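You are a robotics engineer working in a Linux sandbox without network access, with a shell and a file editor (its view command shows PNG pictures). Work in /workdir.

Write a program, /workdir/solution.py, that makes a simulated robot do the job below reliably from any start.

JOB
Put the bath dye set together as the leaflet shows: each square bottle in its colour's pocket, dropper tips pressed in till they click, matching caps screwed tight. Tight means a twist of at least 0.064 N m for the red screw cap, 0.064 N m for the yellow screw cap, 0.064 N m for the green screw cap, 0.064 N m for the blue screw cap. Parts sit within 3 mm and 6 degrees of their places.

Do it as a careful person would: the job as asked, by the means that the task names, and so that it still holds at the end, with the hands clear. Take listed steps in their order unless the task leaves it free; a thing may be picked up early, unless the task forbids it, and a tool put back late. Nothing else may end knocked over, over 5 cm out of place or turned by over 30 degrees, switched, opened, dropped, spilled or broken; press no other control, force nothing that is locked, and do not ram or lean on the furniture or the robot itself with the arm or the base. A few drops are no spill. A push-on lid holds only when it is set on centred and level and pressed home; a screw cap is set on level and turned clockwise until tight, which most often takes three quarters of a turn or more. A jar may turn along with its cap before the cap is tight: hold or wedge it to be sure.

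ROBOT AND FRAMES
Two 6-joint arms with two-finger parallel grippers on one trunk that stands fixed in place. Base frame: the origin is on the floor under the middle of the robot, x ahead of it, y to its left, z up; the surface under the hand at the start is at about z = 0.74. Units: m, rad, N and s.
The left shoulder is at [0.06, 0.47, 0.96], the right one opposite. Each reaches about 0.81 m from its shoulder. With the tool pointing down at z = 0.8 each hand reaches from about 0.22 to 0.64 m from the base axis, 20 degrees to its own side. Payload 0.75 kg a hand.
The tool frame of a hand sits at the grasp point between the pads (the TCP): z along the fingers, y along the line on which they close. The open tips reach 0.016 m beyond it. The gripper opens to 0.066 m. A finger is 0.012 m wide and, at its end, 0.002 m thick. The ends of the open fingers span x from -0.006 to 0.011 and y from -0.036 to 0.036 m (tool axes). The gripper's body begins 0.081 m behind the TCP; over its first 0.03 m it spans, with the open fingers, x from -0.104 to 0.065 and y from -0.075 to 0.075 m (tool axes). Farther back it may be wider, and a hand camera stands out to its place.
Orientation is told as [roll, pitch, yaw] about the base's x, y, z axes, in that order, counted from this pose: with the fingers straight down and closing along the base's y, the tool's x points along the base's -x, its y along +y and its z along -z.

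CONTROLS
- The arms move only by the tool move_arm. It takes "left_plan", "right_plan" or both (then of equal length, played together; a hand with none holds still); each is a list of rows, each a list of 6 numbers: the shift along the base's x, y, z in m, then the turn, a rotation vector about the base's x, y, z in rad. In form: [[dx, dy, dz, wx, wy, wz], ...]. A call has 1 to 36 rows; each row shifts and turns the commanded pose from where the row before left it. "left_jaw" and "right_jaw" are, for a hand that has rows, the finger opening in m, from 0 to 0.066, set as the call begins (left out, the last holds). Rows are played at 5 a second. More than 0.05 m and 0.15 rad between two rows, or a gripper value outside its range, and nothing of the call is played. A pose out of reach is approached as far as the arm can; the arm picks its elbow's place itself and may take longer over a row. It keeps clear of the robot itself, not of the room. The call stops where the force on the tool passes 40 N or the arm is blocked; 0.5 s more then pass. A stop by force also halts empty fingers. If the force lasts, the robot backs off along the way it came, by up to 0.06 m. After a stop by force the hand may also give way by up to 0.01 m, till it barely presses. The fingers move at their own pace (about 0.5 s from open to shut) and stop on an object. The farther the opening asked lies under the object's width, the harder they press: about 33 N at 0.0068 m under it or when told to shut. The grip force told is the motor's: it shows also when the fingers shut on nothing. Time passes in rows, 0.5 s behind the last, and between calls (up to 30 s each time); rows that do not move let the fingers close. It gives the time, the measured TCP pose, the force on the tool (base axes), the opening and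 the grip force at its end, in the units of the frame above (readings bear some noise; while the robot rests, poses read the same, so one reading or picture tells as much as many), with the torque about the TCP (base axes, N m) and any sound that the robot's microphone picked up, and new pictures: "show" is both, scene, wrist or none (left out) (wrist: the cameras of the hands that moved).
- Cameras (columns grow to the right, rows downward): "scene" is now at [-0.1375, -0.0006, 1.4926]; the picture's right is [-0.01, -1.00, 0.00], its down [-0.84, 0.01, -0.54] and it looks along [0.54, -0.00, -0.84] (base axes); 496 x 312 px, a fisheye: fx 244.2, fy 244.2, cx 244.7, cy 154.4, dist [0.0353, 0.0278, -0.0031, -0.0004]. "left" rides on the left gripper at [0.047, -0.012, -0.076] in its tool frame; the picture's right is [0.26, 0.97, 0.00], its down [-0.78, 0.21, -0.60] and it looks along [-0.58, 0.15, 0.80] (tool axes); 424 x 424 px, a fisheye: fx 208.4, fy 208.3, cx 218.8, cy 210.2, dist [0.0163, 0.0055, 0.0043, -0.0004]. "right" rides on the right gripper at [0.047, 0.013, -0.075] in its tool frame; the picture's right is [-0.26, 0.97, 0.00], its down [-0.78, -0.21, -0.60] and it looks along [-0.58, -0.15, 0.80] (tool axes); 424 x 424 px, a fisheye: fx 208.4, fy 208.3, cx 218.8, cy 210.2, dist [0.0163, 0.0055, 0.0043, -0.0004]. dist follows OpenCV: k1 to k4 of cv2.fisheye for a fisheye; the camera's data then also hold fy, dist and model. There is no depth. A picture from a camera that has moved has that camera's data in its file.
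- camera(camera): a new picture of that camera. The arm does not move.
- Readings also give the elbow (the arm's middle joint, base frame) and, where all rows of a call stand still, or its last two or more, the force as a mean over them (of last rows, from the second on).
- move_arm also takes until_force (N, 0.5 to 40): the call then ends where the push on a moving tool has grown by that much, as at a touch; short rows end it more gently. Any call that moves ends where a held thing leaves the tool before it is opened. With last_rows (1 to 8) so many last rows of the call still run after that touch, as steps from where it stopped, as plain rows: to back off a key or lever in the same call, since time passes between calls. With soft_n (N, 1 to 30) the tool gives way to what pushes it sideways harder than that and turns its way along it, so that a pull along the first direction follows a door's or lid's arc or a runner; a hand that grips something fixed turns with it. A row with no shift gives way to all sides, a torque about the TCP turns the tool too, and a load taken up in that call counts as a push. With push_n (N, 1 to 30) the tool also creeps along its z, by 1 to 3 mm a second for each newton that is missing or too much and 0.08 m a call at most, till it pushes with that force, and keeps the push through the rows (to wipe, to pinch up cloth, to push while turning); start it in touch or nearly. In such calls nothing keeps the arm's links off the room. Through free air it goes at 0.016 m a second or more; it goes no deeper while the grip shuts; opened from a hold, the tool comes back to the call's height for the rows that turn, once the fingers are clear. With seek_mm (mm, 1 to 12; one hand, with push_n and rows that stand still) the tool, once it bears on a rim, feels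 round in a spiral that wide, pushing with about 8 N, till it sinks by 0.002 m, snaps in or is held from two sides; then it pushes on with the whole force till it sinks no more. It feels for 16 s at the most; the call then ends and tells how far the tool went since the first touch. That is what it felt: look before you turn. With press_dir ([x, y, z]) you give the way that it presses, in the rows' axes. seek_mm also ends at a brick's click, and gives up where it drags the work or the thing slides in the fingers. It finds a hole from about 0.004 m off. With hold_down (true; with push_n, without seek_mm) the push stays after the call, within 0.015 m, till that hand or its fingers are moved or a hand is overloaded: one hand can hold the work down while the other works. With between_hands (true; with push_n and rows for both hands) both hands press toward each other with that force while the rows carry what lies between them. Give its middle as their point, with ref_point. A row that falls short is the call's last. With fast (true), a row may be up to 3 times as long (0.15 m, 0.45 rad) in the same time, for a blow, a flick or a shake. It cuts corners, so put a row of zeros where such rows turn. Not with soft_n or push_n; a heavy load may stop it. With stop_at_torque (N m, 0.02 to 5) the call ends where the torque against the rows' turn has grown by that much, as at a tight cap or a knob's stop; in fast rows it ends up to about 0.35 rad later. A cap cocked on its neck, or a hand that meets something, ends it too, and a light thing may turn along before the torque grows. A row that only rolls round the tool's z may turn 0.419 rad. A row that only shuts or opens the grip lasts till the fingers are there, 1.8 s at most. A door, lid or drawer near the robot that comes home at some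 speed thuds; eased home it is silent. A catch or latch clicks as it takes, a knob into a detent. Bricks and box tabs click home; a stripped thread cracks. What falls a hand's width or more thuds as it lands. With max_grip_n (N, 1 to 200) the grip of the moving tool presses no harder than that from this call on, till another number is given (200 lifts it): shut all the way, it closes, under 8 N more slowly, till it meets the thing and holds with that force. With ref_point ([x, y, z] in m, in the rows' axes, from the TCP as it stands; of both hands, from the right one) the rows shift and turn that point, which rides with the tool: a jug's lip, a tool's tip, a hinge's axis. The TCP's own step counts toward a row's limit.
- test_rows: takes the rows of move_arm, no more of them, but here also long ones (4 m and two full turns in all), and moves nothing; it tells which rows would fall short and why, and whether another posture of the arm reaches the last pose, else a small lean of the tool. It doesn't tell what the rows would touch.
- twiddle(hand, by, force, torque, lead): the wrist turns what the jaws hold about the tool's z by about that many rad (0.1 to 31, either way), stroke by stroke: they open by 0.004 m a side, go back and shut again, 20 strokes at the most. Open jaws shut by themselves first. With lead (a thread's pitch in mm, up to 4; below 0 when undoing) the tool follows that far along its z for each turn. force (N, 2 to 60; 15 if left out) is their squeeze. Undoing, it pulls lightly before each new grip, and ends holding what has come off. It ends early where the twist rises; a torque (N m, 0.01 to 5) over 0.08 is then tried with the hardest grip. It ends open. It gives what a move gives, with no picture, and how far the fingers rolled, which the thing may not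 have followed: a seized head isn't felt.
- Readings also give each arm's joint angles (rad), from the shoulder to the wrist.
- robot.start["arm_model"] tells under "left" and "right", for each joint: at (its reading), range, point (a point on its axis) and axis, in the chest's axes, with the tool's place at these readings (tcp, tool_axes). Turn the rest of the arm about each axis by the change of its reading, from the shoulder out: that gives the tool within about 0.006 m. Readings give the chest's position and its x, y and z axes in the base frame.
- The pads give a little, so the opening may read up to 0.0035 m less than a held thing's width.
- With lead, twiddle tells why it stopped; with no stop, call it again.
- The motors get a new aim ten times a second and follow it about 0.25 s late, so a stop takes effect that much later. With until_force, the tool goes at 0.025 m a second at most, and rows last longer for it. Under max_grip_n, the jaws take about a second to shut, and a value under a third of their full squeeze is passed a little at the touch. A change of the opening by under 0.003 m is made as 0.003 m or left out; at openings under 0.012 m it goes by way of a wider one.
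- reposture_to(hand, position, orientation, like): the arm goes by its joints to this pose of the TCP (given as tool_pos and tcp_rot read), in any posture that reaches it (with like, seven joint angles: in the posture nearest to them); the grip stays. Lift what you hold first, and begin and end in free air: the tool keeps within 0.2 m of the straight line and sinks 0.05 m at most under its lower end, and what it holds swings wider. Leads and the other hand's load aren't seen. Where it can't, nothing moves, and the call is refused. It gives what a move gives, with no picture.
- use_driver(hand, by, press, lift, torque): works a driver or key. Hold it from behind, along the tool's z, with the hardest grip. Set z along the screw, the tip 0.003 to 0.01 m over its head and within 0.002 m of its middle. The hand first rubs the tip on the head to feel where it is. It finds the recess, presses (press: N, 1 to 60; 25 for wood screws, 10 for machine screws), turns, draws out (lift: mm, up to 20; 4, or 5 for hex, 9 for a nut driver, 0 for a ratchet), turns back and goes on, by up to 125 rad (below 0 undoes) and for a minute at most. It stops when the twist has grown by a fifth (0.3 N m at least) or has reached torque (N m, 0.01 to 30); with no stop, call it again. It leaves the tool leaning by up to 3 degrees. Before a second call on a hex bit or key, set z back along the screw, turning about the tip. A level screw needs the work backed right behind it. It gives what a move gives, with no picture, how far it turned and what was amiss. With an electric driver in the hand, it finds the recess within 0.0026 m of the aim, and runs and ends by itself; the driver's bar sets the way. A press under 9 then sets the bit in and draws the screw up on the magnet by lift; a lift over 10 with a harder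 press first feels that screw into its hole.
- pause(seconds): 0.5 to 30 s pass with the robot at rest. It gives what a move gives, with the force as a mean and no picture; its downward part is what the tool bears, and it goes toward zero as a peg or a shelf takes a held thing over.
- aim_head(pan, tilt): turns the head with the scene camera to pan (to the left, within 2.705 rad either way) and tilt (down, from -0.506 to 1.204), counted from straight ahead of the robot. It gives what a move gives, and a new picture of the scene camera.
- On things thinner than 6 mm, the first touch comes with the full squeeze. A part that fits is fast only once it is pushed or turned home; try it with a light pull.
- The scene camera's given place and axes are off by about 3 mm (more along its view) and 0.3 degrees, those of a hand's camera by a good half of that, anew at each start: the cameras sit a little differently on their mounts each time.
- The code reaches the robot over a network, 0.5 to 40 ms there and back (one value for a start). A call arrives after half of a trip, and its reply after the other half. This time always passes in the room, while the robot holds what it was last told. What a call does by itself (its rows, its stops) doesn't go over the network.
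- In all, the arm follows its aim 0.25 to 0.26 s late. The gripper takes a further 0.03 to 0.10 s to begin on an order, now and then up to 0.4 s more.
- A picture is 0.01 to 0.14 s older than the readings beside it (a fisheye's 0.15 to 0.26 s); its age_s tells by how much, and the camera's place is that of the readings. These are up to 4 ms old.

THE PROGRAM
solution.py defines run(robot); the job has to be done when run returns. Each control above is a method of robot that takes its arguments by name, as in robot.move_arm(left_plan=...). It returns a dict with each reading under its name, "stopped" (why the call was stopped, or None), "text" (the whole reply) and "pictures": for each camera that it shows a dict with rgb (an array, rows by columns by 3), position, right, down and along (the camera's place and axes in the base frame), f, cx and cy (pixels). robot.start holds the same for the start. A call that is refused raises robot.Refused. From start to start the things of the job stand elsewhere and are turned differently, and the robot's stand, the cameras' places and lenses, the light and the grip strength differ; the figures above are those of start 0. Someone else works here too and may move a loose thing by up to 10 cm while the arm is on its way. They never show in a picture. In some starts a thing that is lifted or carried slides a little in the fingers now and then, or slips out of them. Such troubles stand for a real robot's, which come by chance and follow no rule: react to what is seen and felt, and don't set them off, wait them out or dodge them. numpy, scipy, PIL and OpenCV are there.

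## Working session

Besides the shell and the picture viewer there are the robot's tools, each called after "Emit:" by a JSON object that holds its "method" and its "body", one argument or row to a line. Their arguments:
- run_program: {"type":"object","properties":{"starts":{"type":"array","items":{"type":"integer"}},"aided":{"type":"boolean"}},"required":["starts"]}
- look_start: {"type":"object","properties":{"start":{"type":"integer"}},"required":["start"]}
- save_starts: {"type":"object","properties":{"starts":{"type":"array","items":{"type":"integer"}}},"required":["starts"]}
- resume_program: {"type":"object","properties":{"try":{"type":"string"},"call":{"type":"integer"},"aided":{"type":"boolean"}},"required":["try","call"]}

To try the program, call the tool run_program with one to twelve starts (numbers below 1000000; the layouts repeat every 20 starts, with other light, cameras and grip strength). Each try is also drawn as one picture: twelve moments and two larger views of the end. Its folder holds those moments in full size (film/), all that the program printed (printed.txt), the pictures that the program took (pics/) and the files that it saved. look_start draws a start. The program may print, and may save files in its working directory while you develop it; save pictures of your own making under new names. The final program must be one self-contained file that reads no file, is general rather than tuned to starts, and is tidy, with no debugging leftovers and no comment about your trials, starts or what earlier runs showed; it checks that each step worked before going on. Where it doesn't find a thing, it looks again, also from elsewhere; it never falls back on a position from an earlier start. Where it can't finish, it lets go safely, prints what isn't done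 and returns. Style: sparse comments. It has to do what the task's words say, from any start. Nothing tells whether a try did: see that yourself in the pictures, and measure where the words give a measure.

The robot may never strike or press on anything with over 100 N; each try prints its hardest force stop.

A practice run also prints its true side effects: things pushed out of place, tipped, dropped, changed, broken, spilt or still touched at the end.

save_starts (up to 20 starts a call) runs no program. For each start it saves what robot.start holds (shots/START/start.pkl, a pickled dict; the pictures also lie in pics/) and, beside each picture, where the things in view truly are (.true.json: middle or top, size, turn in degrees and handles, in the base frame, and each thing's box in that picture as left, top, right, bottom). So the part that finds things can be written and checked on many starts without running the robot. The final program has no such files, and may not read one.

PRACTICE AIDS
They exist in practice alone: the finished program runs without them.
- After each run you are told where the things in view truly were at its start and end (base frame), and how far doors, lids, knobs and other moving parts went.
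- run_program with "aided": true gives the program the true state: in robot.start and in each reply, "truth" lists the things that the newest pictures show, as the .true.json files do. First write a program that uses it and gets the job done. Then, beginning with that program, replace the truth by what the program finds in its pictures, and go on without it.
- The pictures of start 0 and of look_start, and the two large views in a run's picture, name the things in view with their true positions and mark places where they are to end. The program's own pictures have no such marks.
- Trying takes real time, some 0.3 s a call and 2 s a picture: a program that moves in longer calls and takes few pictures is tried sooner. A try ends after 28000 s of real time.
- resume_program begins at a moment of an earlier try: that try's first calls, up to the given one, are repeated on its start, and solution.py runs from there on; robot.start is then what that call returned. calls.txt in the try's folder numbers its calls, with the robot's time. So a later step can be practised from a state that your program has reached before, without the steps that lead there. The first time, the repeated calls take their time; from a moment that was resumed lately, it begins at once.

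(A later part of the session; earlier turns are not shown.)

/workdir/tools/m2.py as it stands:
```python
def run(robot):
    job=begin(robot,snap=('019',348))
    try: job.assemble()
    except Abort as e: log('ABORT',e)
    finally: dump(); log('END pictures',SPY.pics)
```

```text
[842 1141.0]    shut right p [388.31 -93.75 839.79] F [1.9, 1.9, -0.5] Mz -0.01 gap 27.2 g 11.4
[843 1142.0]       bear 0.0 right p [388.23 -92.76 839.99] err [0.35 0.36 1.99] [ 0.13 -0.35  1.38] F [1.0, -1.5, 0.4] Mz 0.23 gap 26.9 g 11.9 q5 0.65 lag 13.6 strain 0.197
[845 1144.4]    open right p [388.12 -92.86 840.09] F [2.3, 2.1, -0.2] Mz 0.04 gap 39.8 g 0.1
[845 1144.4]    screwed 13.125
[848 1147.3]    v86 fit sight_stand 258/301 at [377.94  -0.91 774.89] moved [-1.24 -0.05  0.57] [0.15 0.12 0.05]
[848 1147.3]       cap rate 0.80 [ 0.4 -0.4 -0.1]
[848 1147.3]    v86 fit sight_cap 112/157 at [385.79 -93.63 814.33] moved [-0.09 -0.16  1.01] [ 0.05 -0.25  0.  ]
[848 1147.3]    cap height 1.0
[848 1147.3]    tightened blue screw cap [0.387, -0.095, 0.833] y-88 t0
[850 1150.9]    match 0.86 [380.  -1. 774.] yaw -90.0
[850 1150.9]    v87 fit find_stand 272/311 at [379.62  -0.35 774.  ] moved [-0.38  0.65  0.  ] [ 0.04 -0.    0.57]
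[850 1150.9] SNAP return
[850 1150.9] == slide [379.62  -0.35 774.  ] yaw -89.4 [[379.62  29.88 774.  ]
 [440.6   29.88 774.  ]]
[853 1160.5]    v88 fit sight_stand 283/303 at [384.45   0.83 774.47] moved [4.82 1.18 0.47] [ 0.07 -0.07 -0.71]
[856 1164.2]    v89 fit sight_stand 181/187 at [383.93   0.75 774.54] moved [-0.52 -0.08  0.07] [-0.11 -0.02 -0.06]
[857 1165.1]    settled left p [390.77  28.6  825.47] err [-0.72  0.26 -1.06] [0.54 0.23 0.05] F [-6.2, 8.1, 0.2] Mz 0.02 gap 47.0 g 0.0
[859 1168.2]    shut left p [391.66  28.02 806.44] F [3.9, -4.5, 10.1] Mz -0.04 gap 33.6 g 23.9
[864 1175.9]    dragged left p [385.47  57.93 812.48] err [-1.69  0.88  4.74] [-1.48  0.17 -0.63] F [1.6, -14.3, -1.9] Mz 0.08 gap 33.3 g 23.2
[870 1188.6]    dragged left p [452.    58.05 809.37] err [3.87 1.   1.63] [-1.47  0.46 -1.86] F [1.2, -13.6, -1.4] Mz -0.14 gap 33.3 g 23.3
[872 1190.5]    open left p [451.53  58.33 809.71] F [-4.4, 3.9, -1.2] Mz -0.02 gap 45.4 g 0.0
[875 1196.8]    match 0.85 [435.12  29.12 774.  ] yaw -96.0
[875 1196.8]    v90 fit find_stand 241/295 at [436.38  27.95 774.05] moved [ 1.26 -1.17  0.05] [ 0.   -0.01  2.36]
[875 1196.8]    pulled [436.38  27.95 774.  ] yaw -93.6 dye stand [0.435, 0.027, 0.757] y-94 t0; bottle tray [0.316, 0.354, 0.745] y-98 t0; cap tray [0.393, -0.273, 0.748] y-85 t0; drying tray [0.582, -0.425, 0.747] y-90 t0
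The set is complete.
[875 1196.8] max rss MB 145 cpu 78.061747598
[875 1196.8] END pictures 92

start 17: the program ran to its end; ended at 369 s after 252 calls; force stops 0; side effects: none; picture: runs/030_start17/film.png
truly, at the start (base frame, m): dye stand middle [0.48, 0.026, 0.757], turned -96.0 degrees; red stock bottle middle [0.389, 0.322, 0.782], turned -88.0 degrees; yellow stock bottle middle [0.39, 0.454, 0.782], turned -96.0 degrees; green stock bottle middle [0.388, 0.256, 0.782], turned -87.0 degrees; blue stock bottle middle [0.39, 0.388, 0.782], turned -93.0 degrees; dropper tip middle [0.411, -0.205, 0.764], turned -82.0 degrees; red screw cap middle [0.356, -0.267, 0.764], turned -82.0 degrees; dropper tip middle [0.419, -0.26, 0.764], turned -82.0 degrees; yellow screw cap middle [0.372, -0.386, 0.764], turned -82.0 degrees; dropper tip middle [0.426, -0.316, 0.764], turned -82.0 degrees; green screw cap middle [0.348, -0.207, 0.764], turned -82.0 degrees; dropper tip middle [0.433, -0.371, 0.764], turned -82.0 degrees; blue screw cap middle [0.364, -0.326, 0.764], turned -82.0 degrees; cap tray middle [0.388, -0.293, 0.748], turned -82.0 degrees; drying tray middle [0.632, -0.425, 0.747], turned -90.0 degrees; bath bomb middle [0.67, -0.35, 0.768], turned -90.0 degrees
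truly, at the end (base frame, m): dye stand middle [0.389, -0.002, 0.757], turned -93.0 degrees; red stock bottle middle [0.401, 0.09, 0.788], turned -3.0 degrees; yellow stock bottle middle [0.398, 0.029, 0.788], turned -93.0 degrees; green stock bottle middle [0.392, 0.196, 0.763], turned 89.0 degrees; blue stock bottle middle [0.39, 0.388, 0.782], turned -93.0 degrees; red screw cap middle [0.356, -0.267, 0.764], turned -82.0 degrees; yellow screw cap middle [0.372, -0.386, 0.764], turned -82.0 degrees; dropper tip middle [0.426, -0.316, 0.764], turned -82.0 degrees; green screw cap middle [0.348, -0.207, 0.764], turned -82.0 degrees; dropper tip middle [0.433, -0.371, 0.764], turned -82.0 degrees; blue screw cap middle [0.364, -0.326, 0.764], turned -82.0 degrees; bottle tray middle [0.389, 0.355, 0.745], turned -91.0 degrees; cap tray middle [0.388, -0.293, 0.748], turned -82.0 degrees; dye set leaflet middle [0.565, 0.38, 0.873], turned -90.0 degrees
truly, parts that move: mould lid turns from 0 (shut) to 172 (open) degrees: -0 at the start, -0 to -0 on the way, -0 at the end; kitchen scale tare button slides from 0 (shut) to 2 (open) mm: -0 at the start, -0 to -0 on the way, -0 at the end
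4.0, 178.0])]
[183 263.0]    noted [('blue bottle', [394.0, 391.0])]
[186 267.3]       scan bottle green 0.18 []
[186 267.3]    noted [('blue bottle', [394.0, 391.0])]
[189 272.8]       scan bottle green 0.18 []
[189 272.8]    noted [('blue bottle', [394.0, 391.0])]
[192 277.3]       scan bottle green 0.18 []
[192 277.3]    noted [('blue bottle', [394.0, 391.0])]
[196 284.2]       scan bottle green 0.18 []
[196 284.2]    noted [('blue bottle', [394.0, 391.0])]
[200 292.6]       scan bottle green 0.18 []
[200 292.6]    noted [('blue bottle', [394.0, 391.0])]
[204 301.2]       scan bottle green 0.18 []
[204 301.2]    noted [('blue bottle', [394.0, 391.0])]
[207 305.2]       scan bottle green 0.18 []
[207 305.2]    noted [('blue bottle', [394.0, 391.0])]
[211 313.7]       scan bottle green 0.18 []
[211 313.7]    noted [('blue bottle', [394.0, 391.0])]
[214 317.8]       scan bottle green 0.18 []
[214 317.8]    noted [('blue bottle', [394.0, 391.0])]
[218 324.8]       scan bottle green 0.18 []
[218 324.8]    noted [('blue bottle', [394.0, 391.0])]
[221 328.5]       scan bottle green 0.18 []
[221 328.5]    noted [('blue bottle', [394.0, 391.0])]
[224 332.6]       scan bottle green 0.18 []
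[224 332.6]    noted [('blue bottle', [394.0, 391.0])]
[227 336.7]       scan bottle green 0.18 [(0.3, [354.0, -225.0])]
[227 336.7]    noted [('blue bottle', [394.0, 391.0])]
[230 340.4]       scan bottle green 0.18 []
[230 340.4]    noted [('blue bottle', [394.0, 391.0])]
[233 344.5]       scan bottle green 0.18 []
[233 344.5]    noted [('blue bottle', [394.0, 391.0])]
[236 348.3]       scan bottle green 0.18 []
[236 348.3]    noted [('blue bottle', [394.0, 391.0])]
[239 351.4]       scan bottle green 0.18 []
[239 351.4]    noted [('blue bottle', [394.0, 391.0])]
[242 355.4]       scan bottle green 0.18 []
[242 355.4]    noted [('blue bottle', [394.0, 391.0])]
[245 359.0]       scan bottle green 0.18 []
[245 359.0]    noted [('blue bottle', [394.0, 391.0])]
[248 362.1]       scan bottle green 0.18 []
[248 362.1]    noted [('blue bottle', [394.0, 391.0])]
[251 366.5]       scan bottle green 0.18 []
[251 366.5]    noted [('blue bottle', [394.0, 391.0])]
Stopped: the green bottle is nowhere to be seen.
Not done: green bottle, blue bottle, dropper tip of the red bottle, dropper tip of the yellow bottle, dropper tip of the green bottle, dropper tip of the blue bottle, red cap, yellow cap, green cap, blue cap.
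[252 369.4] max rss MB 136 cpu 55.344142076
[252 369.4] END pictures 57

start 18: the program ran to its end; ended at 1282 s after 974 calls; force stops 0; side effects: none; picture: runs/030_start18/film.png
truly, at the start (base frame, m): dye stand middle [0.385, 0.13, 0.757], turned -90.0 degrees; red stock bottle middle [0.291, 0.405, 0.782], turned -93.0 degrees; yellow stock bottle middle [0.304, 0.537, 0.782], turned -101.0 degrees; green stock bottle middle [0.284, 0.34, 0.782], turned -92.0 degrees; blue stock bottle middle [0.297, 0.471, 0.782], turned -98.0 degrees; dropper tip middle [0.364, -0.072, 0.764], turned -95.0 degrees; red screw cap middle [0.297, -0.12, 0.764], turned -95.0 degrees; dropper tip middle [0.359, -0.128, 0.764], turned -95.0 degrees; yellow screw cap middle [0.286, -0.24, 0.764], turned -95.0 degrees; dropper tip middle [0.354, -0.184, 0.764], turned -95.0 degrees; green screw cap middle [0.302, -0.061, 0.764], turned -95.0 degrees; dropper tip middle [0.349, -0.24, 0.764], turned -95.0 degrees; blue screw cap middle [0.291, -0.18, 0.764], turned -95.0 degrees; cap tray middle [0.322, -0.153, 0.748], turned -95.0 degrees; measuring jug middle [0.515, -0.075, 0.812], turned -90.0 degrees; spare cup middle [0.515, 0.09, 0.763], turned -90.0 degrees
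truly, at the end (base frame, m): dye stand middle [0.385, 0.13, 0.757], turned -90.0 degrees; red stock bottle middle [0.393, 0.223, 0.788], turned -93.0 degrees; yellow stock bottle middle [0.393, 0.161, 0.788], turned -93.0 degrees; green stock bottle middle [0.393, 0.099, 0.788], turned 177.0 degrees; blue stock bottle middle [0.393, 0.037, 0.788], turned 178.0 degrees; red screw cap middle [0.393, 0.223, 0.833], turned 128.0 degrees; yellow screw cap middle [0.393, 0.161, 0.833], turned 128.0 degrees; green screw cap middle [0.393, 0.099, 0.833], turned -98.0 degrees; blue screw cap middle [0.393, 0.037, 0.833], turned 88.0 degrees; bottle tray middle [0.294, 0.438, 0.745], turned -96.0 degrees; dye set leaflet middle [0.465, 0.48, 0.873], turned -90.0 degrees; cap tray middle [0.321, -0.154, 0.748], turned -95.0 degrees; drying tray middle [0.532, -0.325, 0.747], turned -90.0 degrees; bath bomb middle [0.56, -0.405, 0.768], turned -90.0 degrees; bath bomb middle [0.575, -0.33, 0.768], turned -90.0 degrees; spare cup middle [0.53, 0.19, 0.763], turned -90.0 degrees
truly, parts that move: lamp head turns from 0 (shut) to 45 (open) degrees: 0.2 at the start, 0.2 to 0.2 on the way, 0.2 at the end
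.6]       bear 0.0 left p [402.35  41.   839.  ] err [ 1.07  1.67 -0.38] [ 0.02 -0.26  0.65] F [-1.1, 2.5, -1.8] Mz 0.06 gap 26.9 g 12.6 q5 -0.08 lag 17.5 strain 0.135
[956 1258.5]       bear 0.0 left p [402.55  40.6  839.2 ] err [ 1.5   1.37 -0.05] [-0.06 -0.29  0.3 ] F [-0.8, 2.2, -1.7] Mz 0.02 gap 26.9 g 12.9 q5 -0.33 lag 10.8 strain 0.075
[957 1259.5]       bear 0.0 left p [402.55  40.6  839.2 ] err [1.74 1.42 0.07] [-0.09 -0.29  0.41] F [0.9, 0.0, -0.4] Mz 0.0 gap 26.9 g 12.2 q5 -0.58 lag 12.0 strain 0.072
[958 1260.4]       bear 0.0 left p [402.34  39.89 838.71] err [ 1.79  0.69 -0.31] [-0.32 -0.35  0.28] F [4.3, -4.8, -0.3] Mz 0.02 gap 26.9 g 12.6 q5 -0.83 lag 9.5 strain 0.067
[959 1261.4]       bear 0.0 left p [402.14  39.89 838.29] err [ 1.82  0.62 -0.6 ] [-0.34 -0.24  0.39] F [3.2, -2.9, -1.7] Mz 0.07 gap 26.9 g 12.3 q5 -1.08 lag 10.3 strain 0.097
[960 1262.4]       bear 0.0 left p [401.93  39.88 837.7 ] err [ 1.83  0.47 -1.08] [-0.41 -0.31  0.73] F [1.9, -3.1, -1.5] Mz 0.09 gap 26.9 g 12.3 q5 -1.33 lag 16.6 strain 0.145
[961 1263.3]       bear 0.0 left p [399.94  39.19 837.25] err [-0.  -0.4 -1.5] [-0.45  0.12  1.36] F [3.5, -7.2, 2.1] Mz 0.22 gap 26.9 g 13.7 q5 -1.56 lag 27.1 strain 0.273
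[963 1265.2]    open left p [399.22  38.88 834.33] F [3.0, -4.8, -0.5] Mz -0.02 gap 39.8 g 0.1
[964 1268.1]       bear 0 left p [400.44  40.67 837.39] err [-0.62  1.44 -1.36] [-0.01 -0.15 -0.48] F [-1.0, 1.4, -0.6] Mz 0.03 gap 39.8 g 0.1 q5 -0.32 lag -0.8 strain 0.010
[965 1269.1]    settled left p [400.34  38.98 839.27] err [-0.79 -0.27  0.53] [-0.35 -0.09 -0.49] F [-4.8, 5.7, 0.7] Mz -0.02 gap 39.8 g 0.0
[967 1272.4]    shut left p [401.04  39.16 838.62] F [4.1, -3.9, -0.1] Mz -0.01 gap 27.2 g 12.7
[968 1273.4]       bear 0.0 left p [401.25  40.09 840.7 ] err [0.37 0.9  1.95] [-0.11 -0.25  1.45] F [-2.8, 2.3, -1.8] Mz 0.27 gap 26.9 g 11.4 q5 -0.48 lag 27.9 strain 0.302
[970 1275.1]    open left p [400.95  39.98 840.21] F [1.4, -2.0, -0.9] Mz 0.01 gap 39.4 g 0.1
[970 1275.1]    screwed 13.0
[973 1277.9]    v91 fit sight_stand 195/198 at [393.43 133.66 774.85] moved [ 0.54  0.16 -0.28] [ 0.06 -0.01 -0.2 ]
[973 1277.9]       cap rate 0.74 [-0.4  0.4 -0.1]
[973 1277.9]    v91 fit sight_cap 101/155 at [400.7   40.43 812.78] moved [-0.27  0.17 -0.6 ] [-0.02 -0.02 -0.  ]
[973 1277.9]    cap height -0.6
[973 1277.9]    tightened blue screw cap [0.393, 0.037, 0.833] y88 t0
The set is complete.
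[974 1282.2] max rss MB 134 cpu 66.910047185
[974 1282.2] END pictures 93
```

```bash
cd /workdir; cat > tools/sm.sh <<'E'
#!/bin/bash
# sm.sh RUN : trouble summary
for d in /workdir/runs/$1_start*; do echo "== $(basename $d)"; grep -E "Trying|Stopped|While|TEXT|== slide|pulled|Not done|complete|ABORT|Error" $d/printed.txt | grep -v "heard: snap" | cut -c1-200; echo -n "   screwed: "; grep -E "screwed|cap height" $d/printed.txt | awk '{printf "%s ",$NF}'; echo; done
E
chmod +x tools/sm.sh; tools/sm.sh 030; grep -nE "green" runs/030_start17/printed.txt | head -5;  awk '/^\[1[3-7][0-9] /' runs/030_start17/printed.txt | cut -c1-220 | tail -n +18 | head -70
```

```text
== 030_start11
The set is complete.
   screwed: 12.875 -0.0 13.5 0.8 13.625 -0.3 13.375 0.2 
== 030_start13
[33 59.4] == slide [516.15  28.27 774.  ] yaw -89.7 [[425.02  28.27 774.  ]
[56 98.9]    pulled [428.72  65.24 774.  ] yaw -90.5 dye stand [0.425, 0.06, 0.757] y-91 t0; bottle tray [0.443, 0.359, 0.745] y-86 t0; cap tray [0.479, -0.273, 0.748] y-93 t0
Trying again: the dropper tip of the blue bottle does not go in.
Trying again: the dropper tip of the blue bottle does not go in.
[928 1185.0] move_arm TEXT right hand out of reach, approached as far as the arm can: row 1 (row 1: the arm is stretched; short by 0.004 m and 0.0 rad)
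Trying again: the right arm was stopped: it cannot get there.
[1000 1294.8] == slide [428.28  65.53 774.  ] yaw -90.4 [[428.28  24.91 774.  ]
[1026 1345.6]    pulled [486.5   27.11 774.  ] yaw -96.9 dye stand [0.483, 0.022, 0.757] y-97 t0; bottle tray [0.443, 0.359, 0.745] y-86 t0; cap tray [0.479, -0.273, 0.748] y-93 t0
The set is complete.
   screwed: 12.875 -1.1 13.0 -0.7 13.0 1.8 13.0 0.5 
== 030_start14
[44 77.7] == slide [434.36 131.16 774.  ] yaw -89.5 [[434.36 137.04 774.  ]
[71 114.3]    pulled [412.26 135.51 774.  ] yaw -89.1 dye stand [0.413, 0.134, 0.757] y-89 t0; bottle tray [0.312, 0.425, 0.745] y-83 t0; cap tray [0.345, -0.205, 0.748] y-92 t0; drying tray [0.582, -
Trying again: the yellow bottle is not where it was.
Stopped: the yellow bottle is nowhere to be seen.
Not done: yellow bottle, green bottle, blue bottle, dropper tip of the red bottle, dropper tip of the yellow bottle, dropper tip of the green bottle, dropper tip of the blue bottle, red cap, yellow ca
   screwed: 
== 030_start15
[33 58.0] == slide [437.06  31.07 774.  ] yaw -89.9 [[437.06   5.58 774.  ]
[63 104.6]    pulled [379.93  -0.63 774.  ] yaw -89.6 dye stand [0.378, -0.002, 0.757] y-90 t0; bottle tray [0.316, 0.354, 0.745] y-98 t0; cap tray [0.39, -0.274, 0.748] y-86 t0; drying tray [0.582, -
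Trying again: the red bottle is not where it was.
[850 1150.9] == slide [379.62  -0.35 774.  ] yaw -89.4 [[379.62  29.88 774.  ]
[875 1196.8]    pulled [436.38  27.95 774.  ] yaw -93.6 dye stand [0.435, 0.027, 0.757] y-94 t0; bottle tray [0.316, 0.354, 0.745] y-98 t0; cap tray [0.393, -0.273, 0.748] y-85 t0; drying tray [0.582,
The set is complete.
   screwed: 13.375 -0.4 13.5 1.3 13.125 1.7 13.125 1.0 
== 030_start17
[33 59.1] == slide [486.22  25.23 774.  ] yaw -95.4 [[486.22   3.67 774.  ]
[59 102.8]    pulled [393.34  -2.8  774.  ] yaw -92.1 dye stand [0.389, -0.002, 0.757] y-93 t0; bottle tray [0.389, 0.355, 0.745] y-91 t0; cap tray [0.388, -0.293, 0.748] y-82 t0
Trying again: the red bottle is not where it was.
Trying again: the green bottle is not where it was.
Stopped: the green bottle is nowhere to be seen.
Not done: green bottle, blue bottle, dropper tip of the red bottle, dropper tip of the yellow bottle, dropper tip of the green bottle, dropper tip of the blue bottle, red cap, yellow cap, green cap, b
   screwed: 
== 030_start18
Trying again: the blue cap is not where it was.
The set is complete.
   screwed: 13.5 -0.1 13.125 0.7 13.0 -0.5 13.0 -0.6 
== 030_start25
[33 60.2] == slide [465.47  21.6  774.  ] yaw -93.2 [[465.47   0.03 774.  ]
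Trying again: the stand is not where it was.
[38 74.9] == slide [516.47   3.08 774.  ] yaw -102.1 [[516.47   5.04 774.  ]
[63 115.0]    pulled [395.98   3.71 774.  ] yaw -100.3 dye stand [0.397, 0.001, 0.757] y-100 t0; bottle tray [0.382, 0.333, 0.745] y-90 t0; cap tray [0.385, -0.277, 0.748] y-90 t0
[855 1149.6] == slide [395.73   3.83 774.  ] yaw -100.1 [[395.73   8.69 774.  ]
[882 1199.5]    pulled [498.33   3.64 774.  ] yaw -94.2 dye stand [0.501, 0.001, 0.757] y-95 t0; bottle tray [0.383, 0.333, 0.745] y-90 t0; cap tray [0.387, -0.276, 0.748] y-90 t0
The set is complete.
   screwed: 13.25 -1.1 13.5 2.5 13.375 0.2 13.0 -0.8 
== 030_start4
Trying again: the dropper tip of the green bottle is not where it was.
Trying again: the red cap is not where it was.
The set is complete.
   screwed: 13.0 -0.4 13.125 1.4 13.375 -1.1 13.0 0.3 
== 030_start6
[33 60.0] == slide [444.09  73.27 774.  ] yaw -92.4 [[444.09  63.46 774.  ]
[59 98.3]    pulled [395.86  60.49 774.  ] yaw -91.8 dye stand [0.392, 0.058, 0.757] y-92 t0; bottle tray [0.362, 0.378, 0.745] y-85 t0; cap tray [0.42, -0.247, 0.748] y-100 t0
Trying again: the yellow cap is not where it was.
[857 1170.8] == slide [395.57  60.58 774.  ] yaw -91.7 [[395.57  73.25 774.  ]
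[884 1214.8]    pulled [441.68  70.36 774.  ] yaw -96.5 dye stand [0.439, 0.068, 0.757] y-97 t0; bottle tray [0.362, 0.378, 0.745] y-85 t0; cap tray [0.42, -0.246, 0.748] y-100 t0
The set is complete.
   screwed: 13.125 1.3 12.875 -0.2 13.0 1.2 12.875 0.6 
== 030_start8
[519 590.7] move_arm TEXT right hand out of reach, approached as far as the arm can: row 3 (row 3: the arm would meet the robot's body; short by 0.005 m and 0.0 rad)
Trying again: the right arm was stopped: it cannot get there.
Trying again: the fingers missed the red cap.
[561 631.3] move_arm TEXT right hand out of reach, approached as far as the arm can: row 3 (row 3: the arm would meet the robot's body; short by 0.004 m and 0.0 rad)
Trying again: the right arm was stopped: it cannot get there.
Trying again: the fingers missed the red cap.
[736 833.6] move_arm TEXT right hand out of reach, approached as far as the arm can: row 3 (row 3: the arm would meet the robot's body; short by 0.005 m and 0.0 rad)
Trying again: the right arm was stopped: it cannot get there.
Trying again: the fingers missed the yellow cap.
[779 880.9] move_arm TEXT right hand out of reach, approached as far as the arm can: row 4 (row 4: the arm would meet the robot's body; short by 0.007 m and 0.0 rad)
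Trying again: the right arm was stopped: it cannot get there.
Trying again: the fingers missed the yellow cap.
[806 908.4] ABORT too many setbacks
   screwed: 13.25 0.6 
50:[62 110.2]       scan bottle green 0.18 [(0.72, [394.0, 259.0])]
52:[62 110.2]    noted [('red bottle', [394.0, 325.0]), ('yellow bottle', [395.0, 457.0]), ('green bottle', [394.0, 259.0]), ('blue bottle', [394.0, 391.0])]
58:[66 122.6]    noted [('red bottle', [392.0, 324.0]), ('yellow bottle', [395.0, 457.0]), ('green bottle', [394.0, 259.0]), ('blue bottle', [394.0, 391.0])]
153:[147 211.0] SNAP green bottle
154:[147 211.0] == pick left green bottle [394.1  258.94 744.  ] yaw 0.0
[141 205.3]       step foot err [-0.52 -0.27  6.78] [ 0.58  0.67 -0.02] F [-3.4, 3.2, 1.0] q-aim [ 2.6  13.18 -3.36  4.06 14.59 -4.6 ]
[142 206.1]       step foot err [-0.21 -0.56  5.87] [ 0.59  0.56 -0.02] F [-2.7, 4.2, 2.2] q-aim [ 3.16  9.67 -2.68  2.5  15.09 -3.58]
[143 206.8]       step foot err [-0.01 -1.12  5.78] [0.42 0.57 0.27] F [-2.4, 2.7, 6.9] q-aim [ 2.02  4.38 -2.05  5.82 13.5  -0.34]
[144 207.6]       step foot err [ 0.15 -1.12  5.57] [0.42 0.51 0.27] F [-2.6, 2.4, 11.3] q-aim [ 2.7  -0.98 -1.55  3.76 12.1   6.64]
[144 207.6]    lowered left 5.6 left p [405.96  25.15 807.01] err [ 0.66 -1.53  5.54] [0.42 0.51 0.27] F [-2.6, 2.4, 11.3] Mz 0.17 gap 33.0 g 32.0
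[146 209.5]    open left p [406.18  24.75 807.02] F [3.0, -4.3, -0.2] Mz -0.03 gap 47.2 g 0.1
[147 211.0] SNAP green bottle
[147 211.0] == pick left green bottle [394.1  258.94 744.  ] yaw 0.0
[150 216.1]       scan bottle green 0.018 []
[150 216.1]       scan bottle green 0.14 [(0.49, [397.0, 197.0])]
[150 216.1]    noted [('blue bottle', [394.0, 391.0])]
[152 218.9]    open left p [442.46 259.12 869.4 ] F [2.6, -1.1, -1.1] Mz 0.04 gap 64.0 g 0.0
[153 220.2] SNAP green bottle
[156 222.7]       scan bottle green 0.18 [(0.38, [397.0, 201.0])]
[156 222.7]    noted [('blue bottle', [394.0, 391.0])]
[159 225.7]       scan bottle green 0.18 [(0.37, [396.0, 191.0])]
[159 225.7]    noted [('blue bottle', [394.0, 391.0])]
[162 229.6]       scan bottle green 0.18 [(0.48, [394.0, 203.0])]
[162 229.6]    noted [('blue bottle', [394.0, 391.0])]
[165 233.9]       scan bottle green 0.18 []
[165 233.9]    noted [('blue bottle', [394.0, 391.0])]
[168 238.5]       scan bottle green 0.18 []
[168 238.5]    noted [('blue bottle', [394.0, 391.0])]
[171 243.2]       scan bottle green 0.18 []
[171 243.2]    noted [('blue bottle', [394.0, 391.0])]
[174 247.8]       scan bottle green 0.18 []
[174 247.8]    noted [('blue bottle', [394.0, 391.0])]
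[177 252.2]       scan bottle green 0.18 []
[177 252.2]    noted [('blue bottle', [394.0, 391.0])]
```

```bash
cd /workdir && wc -l src/*.py && cat tools/dev.py && cat tools/xdev.py && cat tools/sm.sh tools/mk.sh tools/mkr.sh tools/m1.py
```

```text
  157 src/a_geom.py
  132 src/b_edges.py
   37 src/c_fingers.py
   49 src/c_round.py
   78 src/c_stand.py
  117 src/c_types.py
  307 src/d_arm.py
   54 src/e_room.py
  163 src/f_workplace.py
  516 src/g_job.py
 1610 total
import sys,glob,json,pickle,time,os
exec(''.join(open(f).read() for f in sorted(glob.glob('/workdir/src/[a-y]_*.py'))))
np.set_printoptions(suppress=True,linewidth=220,precision=2)
def start(s): return pickle.load(open(f'/workdir/shots/{s}/start.pkl','rb'))
def things(s):
    T={}
    for c in ['scene','left','right']:
        for t in json.load(open(f'/workdir/shots/{s}/pics/000_{c}.true.json'))['things']: T[(t['name'],tuple(t['centre']))]=t
    return list(T.values())
def named(T,n): return [t for t in T if t['name']==n]
def show(name,ims,cols=3):
    ims=[np.clip(i,0,255).astype(np.uint8) for i in ims]
    H=max(i.shape[0] for i in ims);W=max(i.shape[1] for i in ims)
    ims=[np.pad(i,((0,H-i.shape[0]),(0,W-i.shape[1]),(0,0))) for i in ims]
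    while len(ims)%cols: ims.append(ims[0]*0)
    cv2.imwrite(f'/workdir/view/{name}.png',np.vstack([np.hstack(ims[i:i+cols]) for i in range(0,len(ims),cols)])[...,::-1])
def crop(view,P,half=60,sc=4,marks=(),text=''):
    c=np.round(view.project(P)).astype(int) if len(P)==3 else np.array(P)
    M=np.array([[-sc,0,(half+c[0])*sc],[0,-sc,(half+c[1])*sc]],float)
    im=np.clip(cv2.warpAffine(view.rgb,M,(2*half*sc,2*half*sc),flags=cv2.INTER_CUBIC),0,255).astype(np.uint8)
    for pts,col in marks:
        for q in (pts if pts.shape[1]==2 else view.project(pts))@M[:,:2].T+M[:,2]: cv2.circle(im,(int(round(q[0]*8)),int(round(q[1]*8))),8,col,-1,cv2.LINE_AA,3)
    cv2.putText(im,text,(4,14),0,0.45,(255,255,0),1)
    return im
def load_views(run):
    V=[]; out=[]; extra=None; g=glob.glob(f'/workdir/runs/{run}/views.seq') or glob.glob(f'/workdir/runs/{run}*/views.seq')
    if g:
        with open(g[0],'rb') as f:
            while f.peek(1): out.append(pickle.load(f))
    else: out,extra=pickle.load(open(glob.glob(f'/workdir/runs/{run}*/views.pkl')[0],'rb'))
    for tag,d in out:
        v=View.__new__(View); v.__dict__.update({k:(Pose(x[1],x[2]) if isinstance(x,tuple) and len(x)==3 and x[0]=='pose' else x) for k,x in d.items()})
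        v.rgb=v.rgb.astype(np.float32); v.free=np.ones(v.rgb.shape[:2],np.float32); v.tag=tag; V.append(v)
    return V,extra
def side(view,xy,z0,z1,half=0.022,px=0.00008,text=''):
    d=unit(np.r_[xy-view.cam.p[:2],0]); r=np.cross(d,UP)
    u,z=np.meshgrid(np.arange(-half,half,px),np.arange(z1,z0,-px))
    P=np.r_[xy,0]+u[...,None]*r+z[...,None]*UP
    q=view.project(P).astype(np.float32); im=np.clip(cv2.remap(view.rgb,q[...,0],q[...,1],cv2.INTER_CUBIC),0,255).astype(np.uint8)
    for k in range(int(np.ceil(z0*200)),int(z1*200)+1):
        y=int(round((z1-k/200)/px)); cv2.putText(im,str(k*5),(2,y+4),0,0.4,(0,255,0),1)
        for j in range(-int(half*200),int(half*200)+1): cv2.circle(im,(int(round((j/200+half)/px)),y),1 if j else 2,(0,255,0),-1)
    cv2.putText(im,text,(60,14),0,0.5,(255,255,0),1)
    return im


# ---- development hooks
import pickle, time as _time
np.set_printoptions(suppress=True,linewidth=220,precision=2)
VIEWS=[]
def flush(upto):
    for i in range(upto):
        if VIEWS[i] is None: continue
        tag,v=VIEWS[i]; VIEWS[i]=None
        d={k:x for k,x in v.__dict__.items() if k not in ('free','smooth','grain','likeness')}; d['rgb']=v.rgb.astype(np.uint8)
        for k in list(d):
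            if isinstance(d[k],Pose): d[k]=('pose',d[k].p,d[k].R)
        with open('views.seq','ab') as f: pickle.dump((tag,d),f)
def keep(v,tag=''):
    flush(len(VIEWS)); VIEWS.append((tag,v)); return v
def dump(extra=None):
    import resource
    flush(len(VIEWS)); log('max rss MB',resource.getrusage(resource.RUSAGE_SELF).ru_maxrss//1024,'cpu',_time.process_time())
class Spy:
    def __init__(s,robot): s._r=robot; s.start=robot.start; s.Refused=robot.Refused; s.truth=robot.start.get('truth'); s.n=0; s.t=0; s.pics=0
    def __getattr__(s,name):
        f=getattr(s._r,name)
        def call(**k):
            r=f(**k); s.n+=1; s.t=r.get('time_s',s.t)
            if r.get('pictures'): s.pics+=1; s.truth=r.get('truth')
            ex=[ln for ln in r.get('text','').split('\n') if any(w in ln for w in ('heard','reach','stopped','short'))]
            if ex and name!='test_rows': print(f'[{s.n} {s.t:.1f}]',name,'TEXT',*ex)
            return r
        return call
SPY=None
def log(*a): print(f'[{SPY.n} {SPY.t:.1f}]',*a)
def P3(P): return f'{P.p*1e3} yaw {np.degrees(yaw_of(P.R)):.1f}'
import inspect
def caller(k=2): return inspect.stack(0)[k].function
_look=Arm.look
def look(self):
    v=_look(self); v.truth=SPY.truth; v.side=self.side; v.call=SPY.n; v.load=self.load and self.load.name; v.held=self.held
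    keep(v,caller()); return v
Arm.look=look
_fit=fit_edges
def fit_edges(view,model,prior,known,*a,**k):
    f=_fit(view,model,prior,known,*a,**k); d=prior.to(f.pose)
    log(f'   v{len(VIEWS)-1} fit {caller()} {f.hits}/{f.seen} at {f.pose.p*1e3} moved {d[:3]*1e3} {np.degrees(d[3:])}')
    view.__dict__.setdefault('fits',[]).append((getattr(getattr(model,'__self__',None),'name','stand' if caller()!='fit_mount' else 'mount'),f.pose.p,f.pose.R,prior.p,prior.R))
    return f
_match=match_stand
def match_stand(view,*a,**k):
    r=_match(view,*a,**k); log('   match',round(r[0],2),r[1] and P3(r[1]))
    if view.tool is None: view.truth=SPY.truth; keep(view,'scene')
    return r
_cal=Arm.calibrate
def cal(self,s,st):
    r=_cal(self,s,st); log(self.side,'offsets',np.degrees(r[0]),'stand',P3(r[1]),'misfit %.1f'%r[2]); return r
Arm.calibrate=cal
def st(a,goal=None):
    s=f"{a.side} p {a.pose.p*1e3}"
    if goal is not None: m=goal.to(a.pose); s+=f" err {m[:3]*1e3} {np.degrees(m[3:])}"
    return s+f" F {a.reply[a.side+'_force']} Mz {a.twist} gap {a.gap*1e3:.1f} g {a.reply[a.side+'_grasp_force']}"
def wrapm(cls,name,after=None,before=None):
    f=getattr(cls,name)
    def g(self,*a,**k):
        if before: before(self,*a,**k)
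        r=f(self,*a,**k)
        if after: after(self,r,*a,**k)
        return r
    g.__name__=name; setattr(cls,name,g)
def truths(*names):
    return '; '.join(f"{t['name']} {t['centre']} y{t['yaw']:.0f} t{t['tilt']}" for t in (SPY.truth or []) if any(n in t['name'] for n in names))
def tname(part): return {'bottle':part.colour+' stock','cap':part.colour+' screw'}.get(part.sort,'dropper')
JOB=None
def snapshot(tag):
    import copy
    S={'arms':[{k:v for k,v in a.__dict__.items() if k not in('robot','reply','load')} for a in JOB.arms],'loads':[a.load and JOB.parts.index(a.load) for a in JOB.arms],
       'job':{k:v for k,v in JOB.__dict__.items() if k not in('robot','arms')},'start':START0}
    import io
    class Pk(pickle.Pickler):
        def reducer_override(s,o):
            if isinstance(o,(Pose,View,Chain,Part,Leaflet)): return (dict,(),None,None,iter([('__cls',type(o).__name__)]+[(k,v) for k,v in o.__dict__.items() if k not in('smooth','grain','likeness','truth','fits')]))
            return NotImplemented
    with open(f'snap_{SPY.n}.pkl','wb') as f: Pk(f).dump(S)
    log('SNAP',tag)
def unsnap(path,robot):
    memo={}
    def re(o):
        if id(o) in memo: return memo[id(o)]
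        if isinstance(o,dict) and '__cls' in o:
            c=globals()[o['__cls']]; x=c.__new__(c); memo[id(o)]=x; x.__dict__.update({k:re(v) for k,v in o.items() if k!='__cls'}); return x
        if isinstance(o,dict): return {k:re(v) for k,v in o.items()}
        if isinstance(o,list): return [re(v) for v in o]
        return o
    S=pickle.load(open(path,'rb')); global START0; START0=S['start']; now=robot.start; robot.start={**now,**START0}
    S=re(S); job=Job(robot); job.__dict__.update(S['job'])
    for a,d,l in zip(job.arms,S['arms'],S['loads']):
        a.__dict__.update(d); a.load=None if l is None else job.parts[l]; a.take(now)
    return job
START0=None
wrapm(Arm,'settle',after=lambda a,r,g,*x,**k:log('   settled',st(a,g)))
wrapm(Arm,'lower',after=lambda a,r,g,*x,**k:log('   lowered left %.1f'%(r*1e3),st(a,g)))
wrapm(Arm,'shut',after=lambda a,r,*x,**k:log('   shut',st(a)))
wrapm(Arm,'open',after=lambda a,r,*x,**k:log('   open',st(a)))
wrapm(Arm,'bear',after=lambda a,r,poses,push=0,**k:log('      bear',push,st(a,poses[-1]),'q5 %.2f lag %.1f strain %.3f'%(a.q[5],a.sign*1e3*(a.q[5]-a.aim_q[5]),(a.twist+a.windup)/2)))
wrapm(Arm,'admits',after=lambda a,r,g:r or log('   not admitted',P3(g)))
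wrapm(Job,'advance',before=lambda j,p:snapshot(p.name))
for n_ in('pick','place','put_down'): wrapm(Job,n_,before=lambda j,a,p,n_=n_:log('==',n_,a.side,p.name,p.pose and P3(p.pose)))
wrapm(Job,'slide_stand',before=lambda j,w:(j.stand_home and snapshot('return'),log('== slide',P3(j.stand),np.array(w)*1e3)),after=lambda j,r,w:log('   pulled',P3(j.stand),truths('stand','tray')))
wrapm(Arm,'drag',after=lambda a,r,g:log('   dragged',st(a,g)))
wrapm(Job,'screw',before=lambda j,a,c,h:log('== screw'))
wrapm(Job,'screw',after=lambda j,r,a,c,h:log('   screwed',c.turned))
wrapm(Job,'sight_cap',after=lambda j,r,a,c,d:log('   cap height %.1f'%(r*1e3)))
wrapm(Job,'tighten',after=lambda j,r,a,c,h:log('   tightened',truths(tname(c))))
wrapm(Job,'sight',after=lambda j,r,a,p,*x:log('      in tool',a.pose.inv()(p.pose.p)*1e3,truths(tname(p)) if not x else ''))
wrapm(Job,'sight_load',after=lambda j,r,v,a:log('      held',a.held.p*1e3,np.degrees(turn_of(a.held.R@DOWNWARD)),'|',truths(tname(a.load)) if a.load.sort!='dropper tip' else [(t['centre'],t['tilt']) for t in SPY.truth or [] if 'dropper' in t['name'] and norm(np.array(t['centre'])-a.pose.p)<0.04]))
wrapm(Job,'note',after=lambda j,r,*x:log('   noted',[(p.name[:22],np.round(p.pose.p[:2]*1e3).tolist()) for p in j.parts if p.pose and p not in j.fitted]))
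_rate=rate
def rate(view,part,pose,shifts):
    r=_rate(view,part,pose,shifts)
    if caller()=='sight_cap': log('      cap rate %.2f'%r[0].max(),shifts[np.argmax(r[0])]*1e3)
    return r
_scan=scan
def scan(view,part,centre,half):
    r=_scan(view,part,centre,half); log('      scan',part.sort,part.colour,half,[(round(s,2),np.round(p.p[:2]*1e3).tolist()) for s,p in r[:6]]); return r
class Abort(BaseException): pass
GUARD={'setbacks':7,'time':1900,'n':0,'t0':None}
def guard(j):
    GUARD['n']+=1
    if GUARD['n']>GUARD['setbacks']: raise Abort('too many setbacks')
wrapm(Job,'recover',before=guard)
_send=Arm.send
GOAL=[None]
def send(self,*a,**k):
    GUARD['t0']=GUARD['t0'] or SPY.t
    if SPY.t-GUARD['t0']>GUARD['time']: raise Abort('too long')
    r=_send(self,*a,**k)
    if GOAL[0] is not None:
        foot=self.held(self.load.bottom*UP) if self.load else PAD*UP; log('      step foot err',(self.pose(foot)-GOAL[0](foot))*1e3,np.degrees(GOAL[0].to(self.pose)[3:]),'F',self.reply[self.side+'_force'],'q-aim',(self.q-self.aim_q)*1e3)
    return r
Arm.send=send
_lower=Arm.lower
def lower(self,goal,force):
    GOAL[0]=goal; foot=self.held(self.load.bottom*UP) if self.load else PAD*UP; log('      start foot err',(self.pose(foot)-goal(foot))*1e3,'sag',self.slack[:,0]*1e3,'play',self.slack[:,1]*1e3)
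    try: return _lower(self,goal,force)
    finally: GOAL[0]=None
Arm.lower=lower
wrapm(Job,'sight_socket',after=lambda j,r,a,d:log('      off centre',j.off_centre[a.load.pocket,:2]*1e3))
def begin(robot,snap=None):
    global SPY,JOB,START0
    SPY=robot=Spy(robot)
    if snap:
        import glob
        JOB=unsnap(glob.glob(f'/workdir/runs/{snap[0]}*/snap_{snap[1]}.pkl')[0],robot); SPY.n=snap[1]
        for a in JOB.arms: a.matched=True
    else:
        START0={k:robot.start[k] for k in ('arm_model','chest position','chest axes','pictures')}
        JOB=Job(robot)
    return JOB
#!/bin/bash
# sm.sh RUN : trouble summary
for d in /workdir/runs/$1_start*; do echo "== $(basename $d)"; grep -E "Trying|Stopped|While|TEXT|== slide|pulled|Not done|complete|ABORT|Error" $d/printed.txt | grep -v "heard: snap" | cut -c1-200; echo -n "   screwed: "; grep -E "screwed|cap height" $d/printed.txt | awk '{printf "%s ",$NF}'; echo; done
#!/bin/bash
cd /workdir; cat src/[a-y]_*.py tools/xdev.py $1 > solution.py; python3 -m py_compile solution.py
#!/bin/bash
# mkr.sh RUN CALL : build for a resume
cd /workdir; sed "s/snap=None/snap=('$1',$2)/" tools/m1.py > tools/m2.py
/workdir/tools/mk.sh tools/m2.py
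_run=run
def run(robot,snap=None):
    global Job
    job=begin(robot,snap); J=Job; Job=lambda r:job
    try: _run(robot)
    except Abort as e: log('ABORT',e)
    finally: dump(); log('END pictures',SPY.pics)
```

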